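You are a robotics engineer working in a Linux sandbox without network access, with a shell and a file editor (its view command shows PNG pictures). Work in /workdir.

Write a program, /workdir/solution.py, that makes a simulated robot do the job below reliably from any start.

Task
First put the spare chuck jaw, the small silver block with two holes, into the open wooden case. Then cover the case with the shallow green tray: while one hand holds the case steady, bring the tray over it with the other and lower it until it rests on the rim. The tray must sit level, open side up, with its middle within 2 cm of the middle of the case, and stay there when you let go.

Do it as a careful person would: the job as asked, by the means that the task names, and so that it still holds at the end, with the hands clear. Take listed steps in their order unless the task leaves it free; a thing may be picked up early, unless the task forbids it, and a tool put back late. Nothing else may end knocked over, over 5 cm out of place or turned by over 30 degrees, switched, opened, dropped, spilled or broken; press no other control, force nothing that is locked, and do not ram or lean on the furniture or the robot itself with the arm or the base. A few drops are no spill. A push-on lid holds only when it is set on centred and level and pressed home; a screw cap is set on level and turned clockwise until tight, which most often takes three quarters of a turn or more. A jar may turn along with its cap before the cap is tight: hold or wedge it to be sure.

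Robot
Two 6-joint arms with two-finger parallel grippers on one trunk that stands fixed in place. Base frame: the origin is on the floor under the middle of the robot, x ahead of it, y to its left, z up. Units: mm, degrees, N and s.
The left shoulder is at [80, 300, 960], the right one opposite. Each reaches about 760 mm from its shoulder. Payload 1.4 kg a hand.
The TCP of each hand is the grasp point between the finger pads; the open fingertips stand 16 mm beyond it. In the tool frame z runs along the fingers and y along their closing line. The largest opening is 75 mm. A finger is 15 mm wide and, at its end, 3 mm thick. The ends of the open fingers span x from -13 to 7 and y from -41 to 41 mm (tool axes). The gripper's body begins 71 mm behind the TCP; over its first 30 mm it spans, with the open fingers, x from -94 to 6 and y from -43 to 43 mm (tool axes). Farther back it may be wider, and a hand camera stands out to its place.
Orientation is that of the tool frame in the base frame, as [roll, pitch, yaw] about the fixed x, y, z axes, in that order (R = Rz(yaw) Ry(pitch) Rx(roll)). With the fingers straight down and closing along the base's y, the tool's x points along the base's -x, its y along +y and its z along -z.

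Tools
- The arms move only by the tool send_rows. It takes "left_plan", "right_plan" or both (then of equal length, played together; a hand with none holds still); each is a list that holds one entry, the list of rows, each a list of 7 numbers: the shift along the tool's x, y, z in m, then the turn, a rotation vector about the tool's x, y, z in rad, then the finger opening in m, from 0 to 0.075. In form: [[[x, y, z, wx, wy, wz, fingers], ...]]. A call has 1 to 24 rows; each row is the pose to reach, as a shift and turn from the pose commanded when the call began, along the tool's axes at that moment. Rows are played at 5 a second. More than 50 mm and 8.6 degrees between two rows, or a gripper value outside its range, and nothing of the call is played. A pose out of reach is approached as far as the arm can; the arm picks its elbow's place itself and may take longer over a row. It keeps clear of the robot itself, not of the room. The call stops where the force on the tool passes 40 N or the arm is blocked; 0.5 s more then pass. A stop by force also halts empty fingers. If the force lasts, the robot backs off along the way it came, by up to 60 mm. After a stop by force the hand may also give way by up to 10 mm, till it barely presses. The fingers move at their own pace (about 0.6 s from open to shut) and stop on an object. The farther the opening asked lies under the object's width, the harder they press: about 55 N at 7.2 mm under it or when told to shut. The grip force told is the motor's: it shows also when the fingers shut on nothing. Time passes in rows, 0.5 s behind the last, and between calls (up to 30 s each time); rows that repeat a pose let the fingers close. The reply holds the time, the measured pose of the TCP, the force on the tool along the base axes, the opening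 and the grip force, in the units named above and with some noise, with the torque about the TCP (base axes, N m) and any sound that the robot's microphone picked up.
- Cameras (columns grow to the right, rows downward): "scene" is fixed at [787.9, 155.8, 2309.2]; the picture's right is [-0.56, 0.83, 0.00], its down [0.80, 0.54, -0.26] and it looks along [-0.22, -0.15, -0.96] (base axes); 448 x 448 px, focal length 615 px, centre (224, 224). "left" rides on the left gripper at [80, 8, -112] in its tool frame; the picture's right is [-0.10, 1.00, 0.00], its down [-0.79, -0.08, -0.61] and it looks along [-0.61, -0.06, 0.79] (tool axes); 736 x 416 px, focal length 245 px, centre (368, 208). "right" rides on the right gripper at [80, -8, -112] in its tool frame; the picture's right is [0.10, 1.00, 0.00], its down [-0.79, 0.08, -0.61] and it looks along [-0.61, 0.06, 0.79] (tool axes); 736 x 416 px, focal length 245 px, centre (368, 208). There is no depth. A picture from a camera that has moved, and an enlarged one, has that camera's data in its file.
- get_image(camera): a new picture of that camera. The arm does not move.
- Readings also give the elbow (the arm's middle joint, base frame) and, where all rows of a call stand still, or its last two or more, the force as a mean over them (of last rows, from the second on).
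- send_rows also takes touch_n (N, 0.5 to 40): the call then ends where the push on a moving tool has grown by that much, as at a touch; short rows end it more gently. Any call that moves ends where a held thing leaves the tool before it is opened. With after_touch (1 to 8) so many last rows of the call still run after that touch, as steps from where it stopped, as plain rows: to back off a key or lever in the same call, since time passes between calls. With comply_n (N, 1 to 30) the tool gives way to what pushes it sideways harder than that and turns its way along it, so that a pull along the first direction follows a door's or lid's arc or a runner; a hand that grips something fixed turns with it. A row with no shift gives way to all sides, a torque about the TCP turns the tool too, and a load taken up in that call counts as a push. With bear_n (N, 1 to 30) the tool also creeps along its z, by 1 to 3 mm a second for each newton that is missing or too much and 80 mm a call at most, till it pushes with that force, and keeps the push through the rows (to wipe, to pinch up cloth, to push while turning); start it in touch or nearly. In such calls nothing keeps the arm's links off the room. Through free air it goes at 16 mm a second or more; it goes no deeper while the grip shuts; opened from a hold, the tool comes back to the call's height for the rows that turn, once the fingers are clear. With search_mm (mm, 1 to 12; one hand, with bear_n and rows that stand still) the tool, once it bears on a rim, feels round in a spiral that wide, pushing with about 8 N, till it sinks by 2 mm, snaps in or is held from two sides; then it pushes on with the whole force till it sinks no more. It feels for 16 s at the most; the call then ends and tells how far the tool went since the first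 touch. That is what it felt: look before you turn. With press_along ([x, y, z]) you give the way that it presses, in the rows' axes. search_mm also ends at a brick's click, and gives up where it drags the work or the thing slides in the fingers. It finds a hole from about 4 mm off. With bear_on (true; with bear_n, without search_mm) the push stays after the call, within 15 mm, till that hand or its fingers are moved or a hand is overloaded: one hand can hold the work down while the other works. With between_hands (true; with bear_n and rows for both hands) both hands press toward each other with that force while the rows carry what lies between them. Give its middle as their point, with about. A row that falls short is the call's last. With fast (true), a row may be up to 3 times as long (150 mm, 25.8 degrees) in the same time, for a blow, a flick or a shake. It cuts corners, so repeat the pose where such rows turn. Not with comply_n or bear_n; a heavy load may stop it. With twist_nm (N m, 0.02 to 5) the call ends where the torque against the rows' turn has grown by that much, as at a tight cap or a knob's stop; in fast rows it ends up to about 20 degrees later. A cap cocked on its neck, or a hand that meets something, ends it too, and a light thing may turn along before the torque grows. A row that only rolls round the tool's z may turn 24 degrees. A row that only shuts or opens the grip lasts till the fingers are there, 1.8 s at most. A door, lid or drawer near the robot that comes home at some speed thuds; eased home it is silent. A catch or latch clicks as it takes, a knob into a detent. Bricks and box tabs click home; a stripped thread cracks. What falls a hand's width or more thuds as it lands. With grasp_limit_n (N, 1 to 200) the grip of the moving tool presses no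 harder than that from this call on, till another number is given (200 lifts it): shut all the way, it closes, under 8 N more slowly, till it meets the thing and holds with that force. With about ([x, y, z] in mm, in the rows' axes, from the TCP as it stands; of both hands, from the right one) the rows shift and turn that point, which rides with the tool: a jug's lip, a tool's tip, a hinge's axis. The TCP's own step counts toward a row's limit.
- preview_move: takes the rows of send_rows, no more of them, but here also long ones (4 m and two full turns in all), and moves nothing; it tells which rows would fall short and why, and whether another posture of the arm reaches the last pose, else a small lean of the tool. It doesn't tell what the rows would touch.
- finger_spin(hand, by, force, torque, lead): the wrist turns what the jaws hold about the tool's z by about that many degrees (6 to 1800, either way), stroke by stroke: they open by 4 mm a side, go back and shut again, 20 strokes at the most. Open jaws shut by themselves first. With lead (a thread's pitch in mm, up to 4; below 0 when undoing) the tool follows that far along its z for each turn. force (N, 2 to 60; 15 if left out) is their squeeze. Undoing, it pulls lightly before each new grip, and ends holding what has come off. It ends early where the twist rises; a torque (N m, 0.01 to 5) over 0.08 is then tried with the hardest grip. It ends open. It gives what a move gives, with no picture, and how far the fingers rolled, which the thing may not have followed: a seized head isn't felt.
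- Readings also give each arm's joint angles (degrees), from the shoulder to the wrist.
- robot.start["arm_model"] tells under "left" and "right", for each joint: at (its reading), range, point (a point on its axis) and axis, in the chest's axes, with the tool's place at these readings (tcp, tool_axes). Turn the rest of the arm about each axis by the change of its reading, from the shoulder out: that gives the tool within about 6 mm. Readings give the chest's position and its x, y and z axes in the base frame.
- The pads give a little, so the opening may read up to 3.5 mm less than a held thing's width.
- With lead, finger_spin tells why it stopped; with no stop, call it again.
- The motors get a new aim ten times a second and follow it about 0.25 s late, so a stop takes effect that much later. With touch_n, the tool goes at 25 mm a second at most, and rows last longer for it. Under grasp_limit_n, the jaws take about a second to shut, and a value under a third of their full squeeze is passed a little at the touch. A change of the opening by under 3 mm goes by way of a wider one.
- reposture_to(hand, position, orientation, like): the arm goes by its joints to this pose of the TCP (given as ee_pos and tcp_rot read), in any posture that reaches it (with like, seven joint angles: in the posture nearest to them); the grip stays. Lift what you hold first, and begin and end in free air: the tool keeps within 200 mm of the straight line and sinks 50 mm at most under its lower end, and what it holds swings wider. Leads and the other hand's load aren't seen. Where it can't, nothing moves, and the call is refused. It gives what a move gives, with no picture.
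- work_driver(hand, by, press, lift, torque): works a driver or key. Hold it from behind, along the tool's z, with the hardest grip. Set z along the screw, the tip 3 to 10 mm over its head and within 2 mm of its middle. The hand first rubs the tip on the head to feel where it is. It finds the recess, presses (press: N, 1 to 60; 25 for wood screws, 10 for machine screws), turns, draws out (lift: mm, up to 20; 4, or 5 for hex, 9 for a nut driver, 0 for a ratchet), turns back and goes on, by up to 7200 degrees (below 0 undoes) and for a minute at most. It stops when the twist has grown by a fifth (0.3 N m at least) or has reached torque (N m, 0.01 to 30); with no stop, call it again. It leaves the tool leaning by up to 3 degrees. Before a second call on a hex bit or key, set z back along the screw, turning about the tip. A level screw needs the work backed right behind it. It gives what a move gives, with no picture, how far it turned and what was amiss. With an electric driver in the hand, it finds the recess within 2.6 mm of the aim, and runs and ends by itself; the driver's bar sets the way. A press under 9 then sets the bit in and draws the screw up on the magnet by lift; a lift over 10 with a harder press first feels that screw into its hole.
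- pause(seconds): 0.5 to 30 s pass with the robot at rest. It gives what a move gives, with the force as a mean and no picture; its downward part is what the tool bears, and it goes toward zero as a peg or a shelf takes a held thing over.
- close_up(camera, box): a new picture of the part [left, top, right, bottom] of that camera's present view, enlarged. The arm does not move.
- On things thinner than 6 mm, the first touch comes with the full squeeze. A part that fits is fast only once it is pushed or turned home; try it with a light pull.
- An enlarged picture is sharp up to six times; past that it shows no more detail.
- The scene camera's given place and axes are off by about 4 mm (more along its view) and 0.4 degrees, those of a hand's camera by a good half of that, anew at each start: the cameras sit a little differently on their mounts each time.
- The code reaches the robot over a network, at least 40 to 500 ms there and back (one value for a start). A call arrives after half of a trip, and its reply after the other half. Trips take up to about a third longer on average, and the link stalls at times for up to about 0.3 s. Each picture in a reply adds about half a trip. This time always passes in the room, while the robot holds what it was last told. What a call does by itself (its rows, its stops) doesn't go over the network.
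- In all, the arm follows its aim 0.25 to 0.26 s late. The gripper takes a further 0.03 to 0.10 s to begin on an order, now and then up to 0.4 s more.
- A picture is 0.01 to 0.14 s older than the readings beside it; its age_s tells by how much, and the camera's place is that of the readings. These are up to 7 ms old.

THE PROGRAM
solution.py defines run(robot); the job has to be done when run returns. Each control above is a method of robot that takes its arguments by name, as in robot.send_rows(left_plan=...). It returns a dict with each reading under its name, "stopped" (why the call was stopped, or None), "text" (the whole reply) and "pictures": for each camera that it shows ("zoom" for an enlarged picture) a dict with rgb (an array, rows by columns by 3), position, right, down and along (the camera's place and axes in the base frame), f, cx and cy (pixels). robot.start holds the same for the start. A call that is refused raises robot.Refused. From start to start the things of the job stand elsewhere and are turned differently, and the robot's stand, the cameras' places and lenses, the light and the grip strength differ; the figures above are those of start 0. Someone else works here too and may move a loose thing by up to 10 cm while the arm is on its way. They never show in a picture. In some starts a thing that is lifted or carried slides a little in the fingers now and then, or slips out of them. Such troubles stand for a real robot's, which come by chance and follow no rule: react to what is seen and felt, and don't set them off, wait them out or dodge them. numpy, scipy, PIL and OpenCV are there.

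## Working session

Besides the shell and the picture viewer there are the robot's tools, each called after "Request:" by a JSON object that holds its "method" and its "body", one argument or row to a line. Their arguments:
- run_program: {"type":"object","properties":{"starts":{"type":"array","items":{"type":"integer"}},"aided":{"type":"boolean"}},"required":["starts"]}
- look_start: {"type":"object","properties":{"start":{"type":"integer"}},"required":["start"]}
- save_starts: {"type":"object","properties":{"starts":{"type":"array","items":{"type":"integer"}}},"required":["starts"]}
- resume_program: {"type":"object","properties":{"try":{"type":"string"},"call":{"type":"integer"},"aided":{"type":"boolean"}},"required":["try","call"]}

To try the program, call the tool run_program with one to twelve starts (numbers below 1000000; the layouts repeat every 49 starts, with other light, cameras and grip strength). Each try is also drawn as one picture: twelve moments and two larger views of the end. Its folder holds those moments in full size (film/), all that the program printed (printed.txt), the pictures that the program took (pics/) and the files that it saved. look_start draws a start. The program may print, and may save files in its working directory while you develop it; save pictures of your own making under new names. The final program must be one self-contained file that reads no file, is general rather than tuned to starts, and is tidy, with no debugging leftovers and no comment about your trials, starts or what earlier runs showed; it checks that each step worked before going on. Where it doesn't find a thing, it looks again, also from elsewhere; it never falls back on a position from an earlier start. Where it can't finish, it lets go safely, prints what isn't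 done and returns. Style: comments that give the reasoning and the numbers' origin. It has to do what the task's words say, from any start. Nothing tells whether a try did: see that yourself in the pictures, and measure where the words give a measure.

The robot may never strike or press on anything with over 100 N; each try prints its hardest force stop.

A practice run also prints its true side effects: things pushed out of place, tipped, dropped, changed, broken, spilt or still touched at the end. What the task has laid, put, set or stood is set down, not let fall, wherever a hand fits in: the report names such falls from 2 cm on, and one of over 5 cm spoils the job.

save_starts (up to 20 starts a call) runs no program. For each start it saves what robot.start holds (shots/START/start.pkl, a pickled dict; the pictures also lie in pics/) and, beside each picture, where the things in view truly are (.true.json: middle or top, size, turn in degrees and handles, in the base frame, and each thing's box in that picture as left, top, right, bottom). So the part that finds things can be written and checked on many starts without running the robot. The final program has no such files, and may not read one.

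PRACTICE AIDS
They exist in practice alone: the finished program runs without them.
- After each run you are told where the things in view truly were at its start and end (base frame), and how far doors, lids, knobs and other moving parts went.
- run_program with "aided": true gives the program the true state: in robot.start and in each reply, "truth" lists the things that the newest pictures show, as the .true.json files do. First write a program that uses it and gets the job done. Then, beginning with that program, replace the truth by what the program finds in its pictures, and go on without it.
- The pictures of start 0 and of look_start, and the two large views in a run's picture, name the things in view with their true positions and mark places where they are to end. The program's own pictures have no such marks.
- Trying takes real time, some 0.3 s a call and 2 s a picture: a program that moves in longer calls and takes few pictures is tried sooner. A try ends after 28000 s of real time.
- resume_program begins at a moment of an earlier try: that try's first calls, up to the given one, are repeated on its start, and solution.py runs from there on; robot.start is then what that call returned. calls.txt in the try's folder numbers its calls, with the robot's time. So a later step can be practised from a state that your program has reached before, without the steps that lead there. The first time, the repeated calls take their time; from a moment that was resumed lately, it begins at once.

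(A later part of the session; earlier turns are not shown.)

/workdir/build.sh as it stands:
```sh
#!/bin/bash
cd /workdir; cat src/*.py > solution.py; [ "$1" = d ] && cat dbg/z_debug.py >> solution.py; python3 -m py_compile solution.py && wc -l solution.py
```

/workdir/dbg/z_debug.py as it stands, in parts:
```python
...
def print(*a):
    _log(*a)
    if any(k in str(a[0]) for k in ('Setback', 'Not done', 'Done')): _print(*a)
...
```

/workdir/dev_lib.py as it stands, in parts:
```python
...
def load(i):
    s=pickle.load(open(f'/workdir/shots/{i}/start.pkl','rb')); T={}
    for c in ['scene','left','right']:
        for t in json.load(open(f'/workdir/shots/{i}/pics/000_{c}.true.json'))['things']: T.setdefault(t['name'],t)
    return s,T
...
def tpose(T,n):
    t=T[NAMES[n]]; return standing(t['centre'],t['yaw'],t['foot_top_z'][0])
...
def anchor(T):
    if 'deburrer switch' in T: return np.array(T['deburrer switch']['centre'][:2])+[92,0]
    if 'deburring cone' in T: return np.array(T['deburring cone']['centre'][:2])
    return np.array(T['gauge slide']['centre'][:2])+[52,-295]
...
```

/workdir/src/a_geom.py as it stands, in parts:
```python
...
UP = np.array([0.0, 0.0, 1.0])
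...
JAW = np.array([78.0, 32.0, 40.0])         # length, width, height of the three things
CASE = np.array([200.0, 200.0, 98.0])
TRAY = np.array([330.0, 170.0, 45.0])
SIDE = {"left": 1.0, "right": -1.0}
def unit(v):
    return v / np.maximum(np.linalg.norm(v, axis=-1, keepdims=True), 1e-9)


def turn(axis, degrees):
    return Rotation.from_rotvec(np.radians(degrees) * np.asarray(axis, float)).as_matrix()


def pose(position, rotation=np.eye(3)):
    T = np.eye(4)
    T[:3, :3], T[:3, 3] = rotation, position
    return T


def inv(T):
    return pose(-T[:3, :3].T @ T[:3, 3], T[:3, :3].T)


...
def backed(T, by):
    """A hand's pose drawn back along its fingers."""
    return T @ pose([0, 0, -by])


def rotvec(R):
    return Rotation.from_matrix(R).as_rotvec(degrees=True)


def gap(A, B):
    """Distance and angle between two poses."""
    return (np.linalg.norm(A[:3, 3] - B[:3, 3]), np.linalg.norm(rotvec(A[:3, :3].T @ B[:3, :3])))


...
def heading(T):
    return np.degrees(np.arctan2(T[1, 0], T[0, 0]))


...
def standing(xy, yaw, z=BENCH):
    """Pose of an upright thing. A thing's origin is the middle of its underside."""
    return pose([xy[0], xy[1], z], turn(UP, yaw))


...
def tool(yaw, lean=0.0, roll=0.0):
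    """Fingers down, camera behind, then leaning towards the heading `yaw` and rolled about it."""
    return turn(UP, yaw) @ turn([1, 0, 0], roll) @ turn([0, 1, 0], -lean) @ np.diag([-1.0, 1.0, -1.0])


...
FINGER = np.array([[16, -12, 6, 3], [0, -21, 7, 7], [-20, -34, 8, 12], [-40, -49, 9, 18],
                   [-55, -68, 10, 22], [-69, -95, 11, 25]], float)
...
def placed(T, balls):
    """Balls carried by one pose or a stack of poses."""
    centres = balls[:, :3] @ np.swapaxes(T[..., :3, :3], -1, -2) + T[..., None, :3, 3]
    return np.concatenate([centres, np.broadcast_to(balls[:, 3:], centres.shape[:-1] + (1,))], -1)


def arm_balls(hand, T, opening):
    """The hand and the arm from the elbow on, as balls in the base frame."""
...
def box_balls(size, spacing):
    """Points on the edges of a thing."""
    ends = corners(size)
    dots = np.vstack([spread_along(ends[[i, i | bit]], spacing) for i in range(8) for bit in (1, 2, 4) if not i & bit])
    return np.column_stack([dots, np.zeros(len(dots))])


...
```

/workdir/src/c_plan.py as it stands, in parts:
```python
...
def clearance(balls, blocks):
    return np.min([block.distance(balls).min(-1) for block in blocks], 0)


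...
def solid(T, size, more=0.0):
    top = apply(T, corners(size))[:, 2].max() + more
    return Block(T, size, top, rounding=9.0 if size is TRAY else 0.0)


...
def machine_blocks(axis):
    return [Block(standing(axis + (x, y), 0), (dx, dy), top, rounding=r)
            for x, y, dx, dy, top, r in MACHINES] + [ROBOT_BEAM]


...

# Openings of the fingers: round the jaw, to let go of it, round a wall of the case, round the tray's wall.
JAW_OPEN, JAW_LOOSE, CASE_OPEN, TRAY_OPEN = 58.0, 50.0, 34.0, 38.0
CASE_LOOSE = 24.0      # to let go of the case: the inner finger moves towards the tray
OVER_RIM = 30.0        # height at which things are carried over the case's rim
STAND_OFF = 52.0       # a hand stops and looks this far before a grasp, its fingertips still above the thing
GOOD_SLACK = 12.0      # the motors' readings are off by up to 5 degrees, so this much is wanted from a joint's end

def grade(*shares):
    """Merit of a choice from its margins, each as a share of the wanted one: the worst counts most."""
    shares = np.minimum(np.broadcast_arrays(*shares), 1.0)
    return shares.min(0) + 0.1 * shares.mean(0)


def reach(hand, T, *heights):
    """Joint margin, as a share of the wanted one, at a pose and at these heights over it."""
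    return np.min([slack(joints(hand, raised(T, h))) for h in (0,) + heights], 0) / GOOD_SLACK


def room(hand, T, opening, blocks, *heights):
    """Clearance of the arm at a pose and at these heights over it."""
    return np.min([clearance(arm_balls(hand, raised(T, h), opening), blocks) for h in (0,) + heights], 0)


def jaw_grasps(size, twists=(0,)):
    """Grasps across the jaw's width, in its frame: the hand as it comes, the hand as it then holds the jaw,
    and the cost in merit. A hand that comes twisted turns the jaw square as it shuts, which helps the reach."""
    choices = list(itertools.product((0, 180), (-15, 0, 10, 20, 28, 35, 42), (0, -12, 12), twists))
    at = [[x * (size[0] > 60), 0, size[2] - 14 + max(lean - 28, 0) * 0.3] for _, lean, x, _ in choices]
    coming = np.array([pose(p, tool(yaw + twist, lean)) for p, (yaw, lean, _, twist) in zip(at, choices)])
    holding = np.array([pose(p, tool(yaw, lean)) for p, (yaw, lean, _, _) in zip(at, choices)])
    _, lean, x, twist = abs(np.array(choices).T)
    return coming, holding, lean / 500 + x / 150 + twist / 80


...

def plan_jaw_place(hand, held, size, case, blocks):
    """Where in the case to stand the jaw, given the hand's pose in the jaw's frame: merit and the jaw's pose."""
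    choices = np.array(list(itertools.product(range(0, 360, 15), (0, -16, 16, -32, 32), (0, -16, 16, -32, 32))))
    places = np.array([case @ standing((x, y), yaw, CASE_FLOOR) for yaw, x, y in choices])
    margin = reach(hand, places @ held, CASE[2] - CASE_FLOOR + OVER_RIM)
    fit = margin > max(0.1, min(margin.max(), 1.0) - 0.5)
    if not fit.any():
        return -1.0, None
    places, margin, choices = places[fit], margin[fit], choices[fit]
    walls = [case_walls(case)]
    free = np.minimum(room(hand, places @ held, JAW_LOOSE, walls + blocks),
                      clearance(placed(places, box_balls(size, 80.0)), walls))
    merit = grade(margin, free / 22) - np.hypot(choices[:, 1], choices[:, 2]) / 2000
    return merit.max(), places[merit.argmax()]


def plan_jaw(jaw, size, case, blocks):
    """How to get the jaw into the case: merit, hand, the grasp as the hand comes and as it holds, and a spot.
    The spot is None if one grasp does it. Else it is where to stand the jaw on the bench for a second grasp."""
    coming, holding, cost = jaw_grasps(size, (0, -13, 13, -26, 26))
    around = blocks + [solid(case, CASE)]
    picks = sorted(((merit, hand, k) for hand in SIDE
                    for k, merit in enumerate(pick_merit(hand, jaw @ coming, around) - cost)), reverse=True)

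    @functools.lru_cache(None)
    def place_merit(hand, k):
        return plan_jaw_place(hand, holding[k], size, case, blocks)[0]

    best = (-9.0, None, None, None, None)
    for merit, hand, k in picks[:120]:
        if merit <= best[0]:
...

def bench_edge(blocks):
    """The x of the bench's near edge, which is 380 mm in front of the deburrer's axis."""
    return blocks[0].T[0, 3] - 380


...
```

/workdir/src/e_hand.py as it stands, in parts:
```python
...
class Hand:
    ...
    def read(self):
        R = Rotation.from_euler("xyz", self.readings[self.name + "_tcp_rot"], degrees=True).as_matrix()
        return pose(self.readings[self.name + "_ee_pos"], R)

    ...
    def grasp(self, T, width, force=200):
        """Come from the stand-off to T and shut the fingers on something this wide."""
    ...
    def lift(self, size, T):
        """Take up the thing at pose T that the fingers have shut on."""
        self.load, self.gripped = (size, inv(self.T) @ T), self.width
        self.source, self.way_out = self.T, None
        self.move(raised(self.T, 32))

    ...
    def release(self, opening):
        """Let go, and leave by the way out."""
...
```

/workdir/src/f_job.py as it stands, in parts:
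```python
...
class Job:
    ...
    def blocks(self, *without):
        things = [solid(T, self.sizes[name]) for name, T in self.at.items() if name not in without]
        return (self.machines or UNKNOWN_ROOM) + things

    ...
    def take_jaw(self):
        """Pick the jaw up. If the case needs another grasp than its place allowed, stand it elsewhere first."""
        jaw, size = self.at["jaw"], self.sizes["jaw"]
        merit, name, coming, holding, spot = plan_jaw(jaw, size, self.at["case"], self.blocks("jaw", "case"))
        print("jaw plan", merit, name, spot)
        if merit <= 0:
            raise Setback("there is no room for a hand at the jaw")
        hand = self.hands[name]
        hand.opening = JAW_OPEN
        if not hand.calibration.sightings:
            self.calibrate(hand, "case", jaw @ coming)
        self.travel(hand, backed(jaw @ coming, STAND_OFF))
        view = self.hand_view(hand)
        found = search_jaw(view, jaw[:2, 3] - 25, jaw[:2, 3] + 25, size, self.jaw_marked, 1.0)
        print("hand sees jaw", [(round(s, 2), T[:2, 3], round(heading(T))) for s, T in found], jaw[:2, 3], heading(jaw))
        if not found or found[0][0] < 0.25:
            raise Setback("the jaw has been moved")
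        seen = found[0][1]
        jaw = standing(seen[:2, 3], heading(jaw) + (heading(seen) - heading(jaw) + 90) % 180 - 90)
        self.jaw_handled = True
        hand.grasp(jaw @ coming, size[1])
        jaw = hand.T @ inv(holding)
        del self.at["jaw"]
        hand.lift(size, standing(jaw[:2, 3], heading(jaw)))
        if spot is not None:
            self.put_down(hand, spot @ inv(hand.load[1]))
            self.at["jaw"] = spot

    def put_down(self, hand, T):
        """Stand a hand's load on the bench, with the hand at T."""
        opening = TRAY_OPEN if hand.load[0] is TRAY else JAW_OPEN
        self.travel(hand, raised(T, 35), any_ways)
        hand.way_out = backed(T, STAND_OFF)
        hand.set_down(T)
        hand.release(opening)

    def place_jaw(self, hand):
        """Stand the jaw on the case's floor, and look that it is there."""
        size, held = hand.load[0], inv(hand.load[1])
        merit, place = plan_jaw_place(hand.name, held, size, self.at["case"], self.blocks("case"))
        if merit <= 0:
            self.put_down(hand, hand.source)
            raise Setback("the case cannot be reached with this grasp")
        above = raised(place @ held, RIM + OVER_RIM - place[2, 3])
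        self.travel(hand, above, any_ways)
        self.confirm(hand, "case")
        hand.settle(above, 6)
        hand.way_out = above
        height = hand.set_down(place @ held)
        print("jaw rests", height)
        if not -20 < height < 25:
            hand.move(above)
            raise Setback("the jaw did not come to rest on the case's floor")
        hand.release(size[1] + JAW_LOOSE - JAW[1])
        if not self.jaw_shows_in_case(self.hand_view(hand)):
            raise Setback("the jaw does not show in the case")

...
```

View /workdir/pics/tight.png

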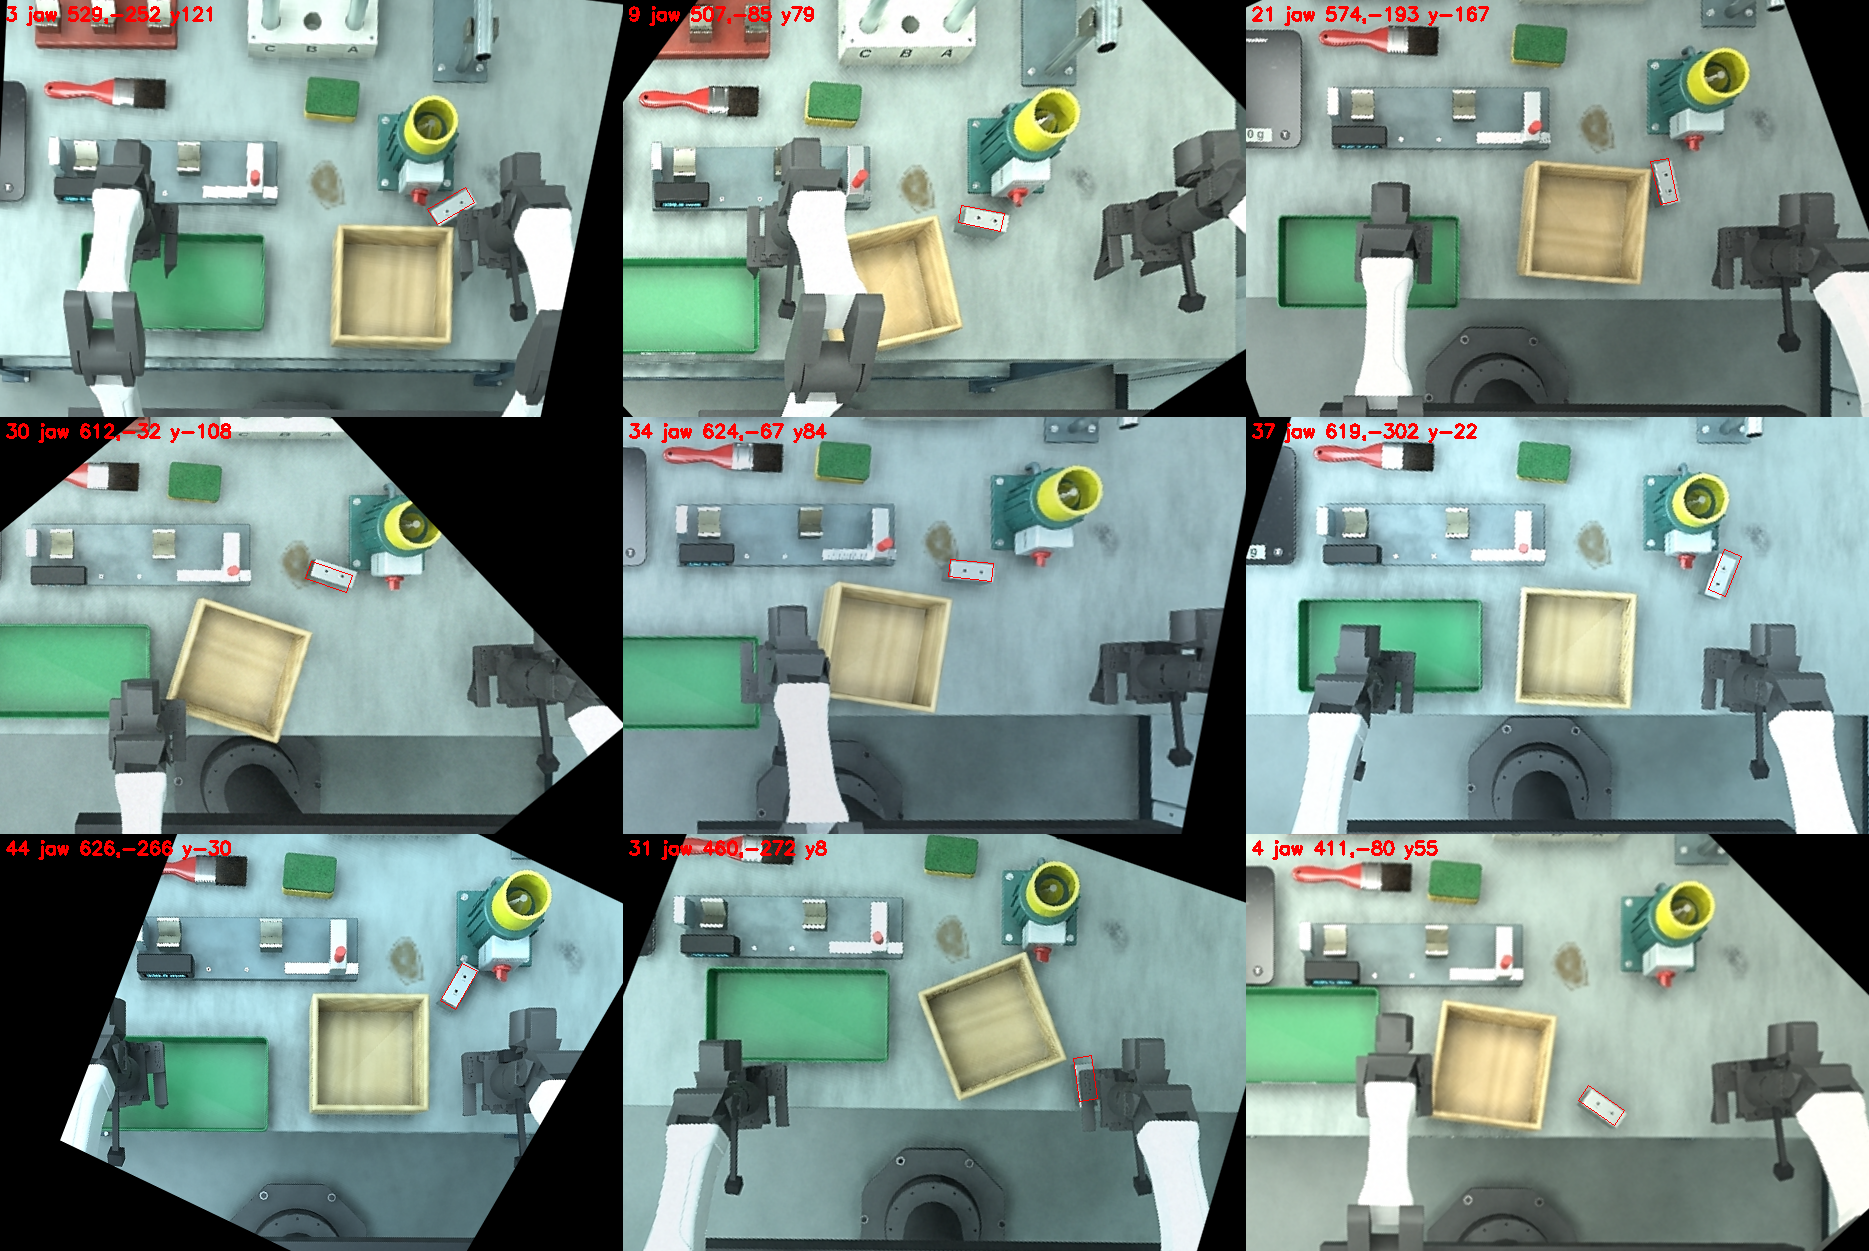

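```bash
cd /workdir && cp -r src src_v1 && python3 - <<'E'
import re
p='src/c_plan.py'; s=open(p).read()
a=s.index('def jaw_grasps('); b=s.index('def plan_jaw_place(')
s=s[:a]+'''def squared(G):
    """A grasp in the jaw's frame once the fingers have shut, which turns and shifts the jaw square between them."""
    axis = np.cross(G[:3, 1], [0, np.sign(G[1, 1]), 0])
    return pose(G[:3, 3] * [1, 0, 1], turn(unit(axis), np.degrees(np.arcsin(np.linalg.norm(axis)))) @ G[:3, :3])


def jaw_grasps(size):
    """Grasps across the jaw's width, in its frame, with the width that the fingers have to clear and the cost
    in merit. In a tight spot or at the end of its reach a hand may come twisted or rolled, and towards one end.
    The choices with the same lean and place along the jaw follow each other, the square one first."""
    choices = np.array(list(itertools.product((0, 180), (-15, 0, 10, 20, 28, 35, 42), (0, -12, 12, -22, 22), *SKEWS)))
    grasps = np.array([pose([x * (size[0] > 60), 0, size[2] - 14], tool(yaw + twist, lean, roll))
                       for yaw, lean, x, twist, roll in choices])
    # The part of the jaw's two sides that lies between the fingers, give or take 3 mm, is centred between them.
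    sides = np.array(list(itertools.product(np.linspace(-.5, .5, 21), (-.5, .5), np.linspace(0, 1, 11)))) * size
    x, y, z = np.moveaxis((sides - grasps[:, None, :3, 3]) @ grasps[:, :3, :3], -1, 0)
    least, most = (np.interp(-z, -FINGER[:, 0], FINGER[:, k]) for k in (1, 2))
    y = np.ma.masked_where((z > FINGER[0, 0] + 3) | (x < least - 3) | (x > most + 3), y)
    grasps[:, :3, 3] += grasps[:, :3, 1] * (y.max(1) + y.min(1)).data[:, None] / 2
    # The lower fingertip stays 7 mm over the bench.
    tips = placed(grasps, np.array([[x, y, FINGER[0, 0], 0] for x in FINGER[0, 1:3] for y in (-35, 35)]))
    grasps[:, 2, 3] += np.maximum(7 - tips[..., 2].min(1), 0)
    _, lean, x, twist, roll = abs(choices.T)
    return grasps, y.ptp(1).data, lean / 500 + x / 150 + twist / 100 + roll / 70


def pick_merit(hand, T, opening, blocks):
    """Merit of hand poses for taking the jaw off the bench or standing it there."""
    back = backed(T, STAND_OFF)
    return grade(reach(hand, T, 20), reach(hand, back), room(hand, T, opening, blocks) / 16,
                 room(hand, back, opening, blocks) / 16)


'''+s[b:]
a=s.index('def plan_jaw('); b=s.index('def bench_edge(')
s=s[:a]+'''def rank_picks(jaw, grasps, spans, cost, blocks):
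    """The ways to pick the jaw up, best first: merit, hand, number of the grasp, opening."""
    picks, best = [], 0.0
    for opening, hand in itertools.product((58.0, 66.0, 75.0, 52.0, 46.0), SIDE):
        play = (opening - spans) / 2 / JAW_PLAY
        hope = grade(play, reach(hand, jaw @ grasps)) - cost
        worth = np.flatnonzero((play < 1.5) & (hope > max(0.0, best - 0.5)))
        if len(worth):
            merit = np.minimum(hope[worth], pick_merit(hand, jaw @ grasps[worth], opening, blocks) - cost[worth])
            picks += [(m, hand, k, opening) for m, k in zip(merit, worth)]
            best = max(best, merit.max())
    return sorted(picks, reverse=True)


def plan_jaw(jaw, size, case, blocks):
    """How to get the jaw into the case: merit, hand, grasp, opening and a spot. The spot is None
    if one grasp does it. Else it is where to stand the jaw on the bench for a second grasp."""
    grasps, spans, cost = jaw_grasps(size)
    around = blocks + [solid(case, CASE)]
    picks = rank_picks(jaw, grasps, spans, cost, around)
    skews = len(SKEWS[0]) * len(SKEWS[1])

    @functools.lru_cache(None)
    def place_merit(hand, k):
        return plan_jaw_place(hand, grasps[k], size, case, blocks)[0]

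    best = (0.0, None, None, None, None)
    for merit, hand, k, opening in picks:
        if merit <= best[0]:
            break
        merit = min(merit, place_merit(hand, k - k % skews) - cost[k])
        if merit > best[0]:
            best = (merit, hand, grasps[k], opening, None)
    if not picks or picks[0][0] - 0.3 <= best[0]:
        return best
    merit, hand, k, opening = picks[0]
    second, loose = pose((size[2] - 14) * UP, tool(0, 20)), size[1] + 2 * JAW_PLAY
    into, other = max((plan_jaw_place(h, second, size, case, blocks)[0], h) for h in SIDE)
    spots = np.array([standing(jaw[:2, 3] + (x, y), yaw) for x in range(-200, 1, 40)
                      for y in range(-200, 201, 40) for yaw in range(0, 360, 30)])
    spots = spots[(spots[:, 0, 3] > bench_edge(blocks) + 70) & (reach(other, spots @ second, 20) > 0.5)]
    if len(spots):
        good = np.min([pick_merit(hand, spots @ squared(grasps[k]), loose, around),
                       pick_merit(other, spots @ second, loose, around),
                       clearance(placed(spots, box_balls(size, 80.0)), around) / 30], 0)
        good -= np.linalg.norm(spots[:, :2, 3] - jaw[:2, 3], axis=1) / 3000
        merit = min(merit, into, good.max()) - 0.3
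        if merit > best[0]:
            best = (merit, hand, grasps[k], opening, spots[good.argmax()])
    return best


'''+s[b:]
s=s.replace('''# Openings of the fingers: round the jaw, to let go of it, round a wall of the case, round the tray's wall.
JAW_OPEN, JAW_LOOSE, CASE_OPEN, TRAY_OPEN = 58.0, 50.0, 34.0, 38.0
''','''# A calibrated hand arrives within about 5 mm; each open finger is given twice that and a little more.
JAW_PLAY, CASE_OPEN, TRAY_OPEN = 12.0, 34.0, 38.0
SKEWS = ((0, -12, 12, -24, 24), (0, -9, 9, -18, 18))     # of a hand on the jaw: about the vertical, about its length
''')
s=s.replace("room(hand, places @ held, JAW_LOOSE, walls + blocks)","room(hand, places @ held, size[1] + 18, walls + blocks)")
open(p,'w').write(s)
E
cat > dev_t8.py <<'E'
from dev_lib import *
import time,sys
def lean(G): return np.degrees(np.arctan2(-(G[:2,2]@unit(G[:2,0])),-G[2,2]))
for i in range(49):
    s,T=load(i); B=machine_blocks(anchor(T)); jaw,case,tray=[tpose(T,n) for n in ('jaw','case','tray')]
    t0=time.time(); m,h,g,op,spot=plan_jaw(jaw,JAW,case,B+[solid(tray,TRAY)]); t1=time.time()
    o=f'{i:2d} jaw {m:.2f} '; m0=m
    if h:
        q=squared(g); r=rotvec(g[:3,:3]@q[:3,:3].T); H=jaw@g; balls=arm_balls(h,H,op)
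        o+=f'{h[0]} lean {lean(q):3.0f} roll {r[0]:3.0f} tw {r[2]:3.0f} at {g[:3,3]} op {op} slack {reach(h,H,20)*12:.0f} room {clearance(balls,B):.0f} case {clearance(balls,[solid(case,CASE)]):.0f} jaw {clearance(balls,[solid(jaw,JAW)]):.0f} {"" if spot is None else spot[:2,3]}'
    if m0<0.85 or i<3: print(o,f'{t1-t0:.1f}s')
E
time python3 dev_t8.py
```

```text
 0 jaw 0.91 r lean  20 roll   0 tw  -0 at [22.  0. 26.] op 58.0 slack 22 room 16 case 65 jaw 13  1.0s
 1 jaw 1.05 r lean  20 roll   0 tw   0 at [ 0.  0. 26.] op 66.0 slack 30 room 46 case 70 jaw 17  1.1s
 2 jaw 0.98 r lean  28 roll  -0 tw  -0 at [ 0.  0. 26.] op 66.0 slack 34 room 87 case 112 jaw 17  0.9s
 3 jaw 0.54 r lean  -0 roll   0 tw  -0 at [-12.  -0.  26.] op 46.0 slack 14 room 10 case 31 jaw 7  1.8s
 6 jaw 0.83 l lean  28 roll  -0 tw  -0 at [ 0.  0. 26.] op 52.0 slack 16 room 66 case 13 jaw 10  1.3s
 9 jaw 0.77 r lean  20 roll -18 tw   0 at [ 0.   1.8 34.1] op 66.0 slack 37 room 16 case 20 jaw 12  1.4s
18 jaw 0.76 r lean  20 roll   0 tw   0 at [ 0.  0. 26.] op 66.0 slack 24 room 44 case 49 jaw 17 [419. -92.] 1.3s
21 jaw 0.69 r lean  28 roll  -9 tw  -0 at [12.   0.6 29.2] op 58.0 slack 32 room 37 case 14 jaw 11  1.0s
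23 jaw 0.77 r lean  28 roll   9 tw  -0 at [22.  -0.6 29.2] op 66.0 slack 13 room 30 case 39 jaw 15  0.6s
25 jaw 0.75 r lean  10 roll   0 tw   0 at [ 0.  0. 26.] op 66.0 slack 23 room 32 case 97 jaw 17 [ 405. -115.] 1.3s
28 jaw 0.82 l lean  10 roll  18 tw  -0 at [-0.  -1.8 33.8] op 75.0 slack 17 room 55 case 60 jaw 16  1.7s
30 jaw 0.49 r lean  28 roll  18 tw  -0 at [-0.  -1.2 33.9] op 75.0 slack 13 room 24 case 25 jaw 16 [ 412. -112.] 0.9s
34 jaw 0.34 r lean  35 roll -18 tw   0 at [ 0.   1.8 33.6] op 75.0 slack 18 room 22 case 26 jaw 16 [464. -67.] 1.0s
36 jaw 0.79 l lean  28 roll   0 tw   0 at [-22.   0.  26.] op 58.0 slack 37 room 148 case 14 jaw 13  2.3s
37 jaw 0.53 r lean  28 roll  -0 tw  24 at [-20.9  -2.4  26. ] op 75.0 slack 27 room 14 case 93 jaw 13  1.0s
38 jaw 0.82 l lean  10 roll -18 tw  -0 at [ 0.   1.8 33.8] op 75.0 slack 15 room 84 case 34 jaw 16  2.2s
41 jaw 0.74 r lean  28 roll   0 tw   0 at [ 0.  0. 26.] op 66.0 slack 21 room 68 case 41 jaw 17 [448. -70.] 1.9s
42 jaw 0.74 r lean  28 roll  -0 tw  -0 at [ 0.  0. 26.] op 66.0 slack 19 room 40 case 107 jaw 17 [443. -88.] 1.5s
43 jaw 0.74 r lean  35 roll  -0 tw  -0 at [ 0.  0. 26.] op 66.0 slack 30 room 120 case 97 jaw 17  1.5s
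44 jaw 0.72 r lean  20 roll  18 tw  -0 at [-12.   -1.8  34.1] op 75.0 slack 22 room 18 case 17 jaw 16  0.6s
47 jaw 0.75 r lean  20 roll   0 tw   0 at [ 0.  0. 26.] op 66.0 slack 15 room 25 case 110 jaw 17 [444. -62.] 1.0s
real	0m59.812s
user	0m58.698s
sys	0m1.113s
```

```bash
cd /workdir && python3 - <<'E'
p='src/f_job.py'; s=open(p).read()
s=s.replace('''        merit, name, coming, holding, spot = plan_jaw(jaw, size, self.at["case"], self.blocks("jaw", "case"))
        print("jaw plan", merit, name, spot)
''','''        merit, name, grasp, opening, spot = plan_jaw(jaw, size, self.at["case"], self.blocks("jaw", "case"))
        print("jaw plan", merit, name, opening, None if grasp is None else (grasp[:3, 3], gap(grasp, squared(grasp))[1]), spot)
''')
s=s.replace("hand.opening = JAW_OPEN\n","hand.opening = opening\n")
s=s.replace("jaw @ coming","jaw @ grasp")
s=s.replace('''        jaw = hand.T @ inv(holding)
        del self.at["jaw"]
        hand.lift(size, standing(jaw[:2, 3], heading(jaw)))
''','''        del self.at["jaw"]
        hand.lift(size, hand.T @ inv(squared(inv(jaw) @ hand.T)))
''')
s=s.replace("opening = TRAY_OPEN if hand.load[0] is TRAY else JAW_OPEN","opening = TRAY_OPEN if hand.load[0] is TRAY else hand.load[0][1] + 2 * JAW_PLAY")
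s=s.replace("hand.release(size[1] + JAW_LOOSE - JAW[1])","hand.release(size[1] + 2 * JAW_LOOSE)")
open(p,'w').write(s)
p='src/c_plan.py'; s=open(p).read()
s=s.replace("size[1] + 18, walls","size[1] + 2 * JAW_LOOSE, walls")
s=s.replace("CASE_LOOSE = 24.0      # to let go of the case: the inner finger moves towards the tray","JAW_LOOSE = 9.0        # play of each finger on letting go inside the case\nCASE_LOOSE = 24.0      # opening to let go of the case: the inner finger moves towards the tray")
s=s.replace("picks[0][0] - 0.3 <= best[0]","picks[0][0] - REGRASP <= best[0]").replace("good.max()) - 0.3","good.max()) - REGRASP")
s=s.replace("GOOD_SLACK = 12.0 ","REGRASP = 0.35         # what standing the jaw down for a second grasp costs in merit\nGOOD_SLACK = 12.0 ")
open(p,'w').write(s)
E
./build.sh d
```

```text
1627 solution.py
```

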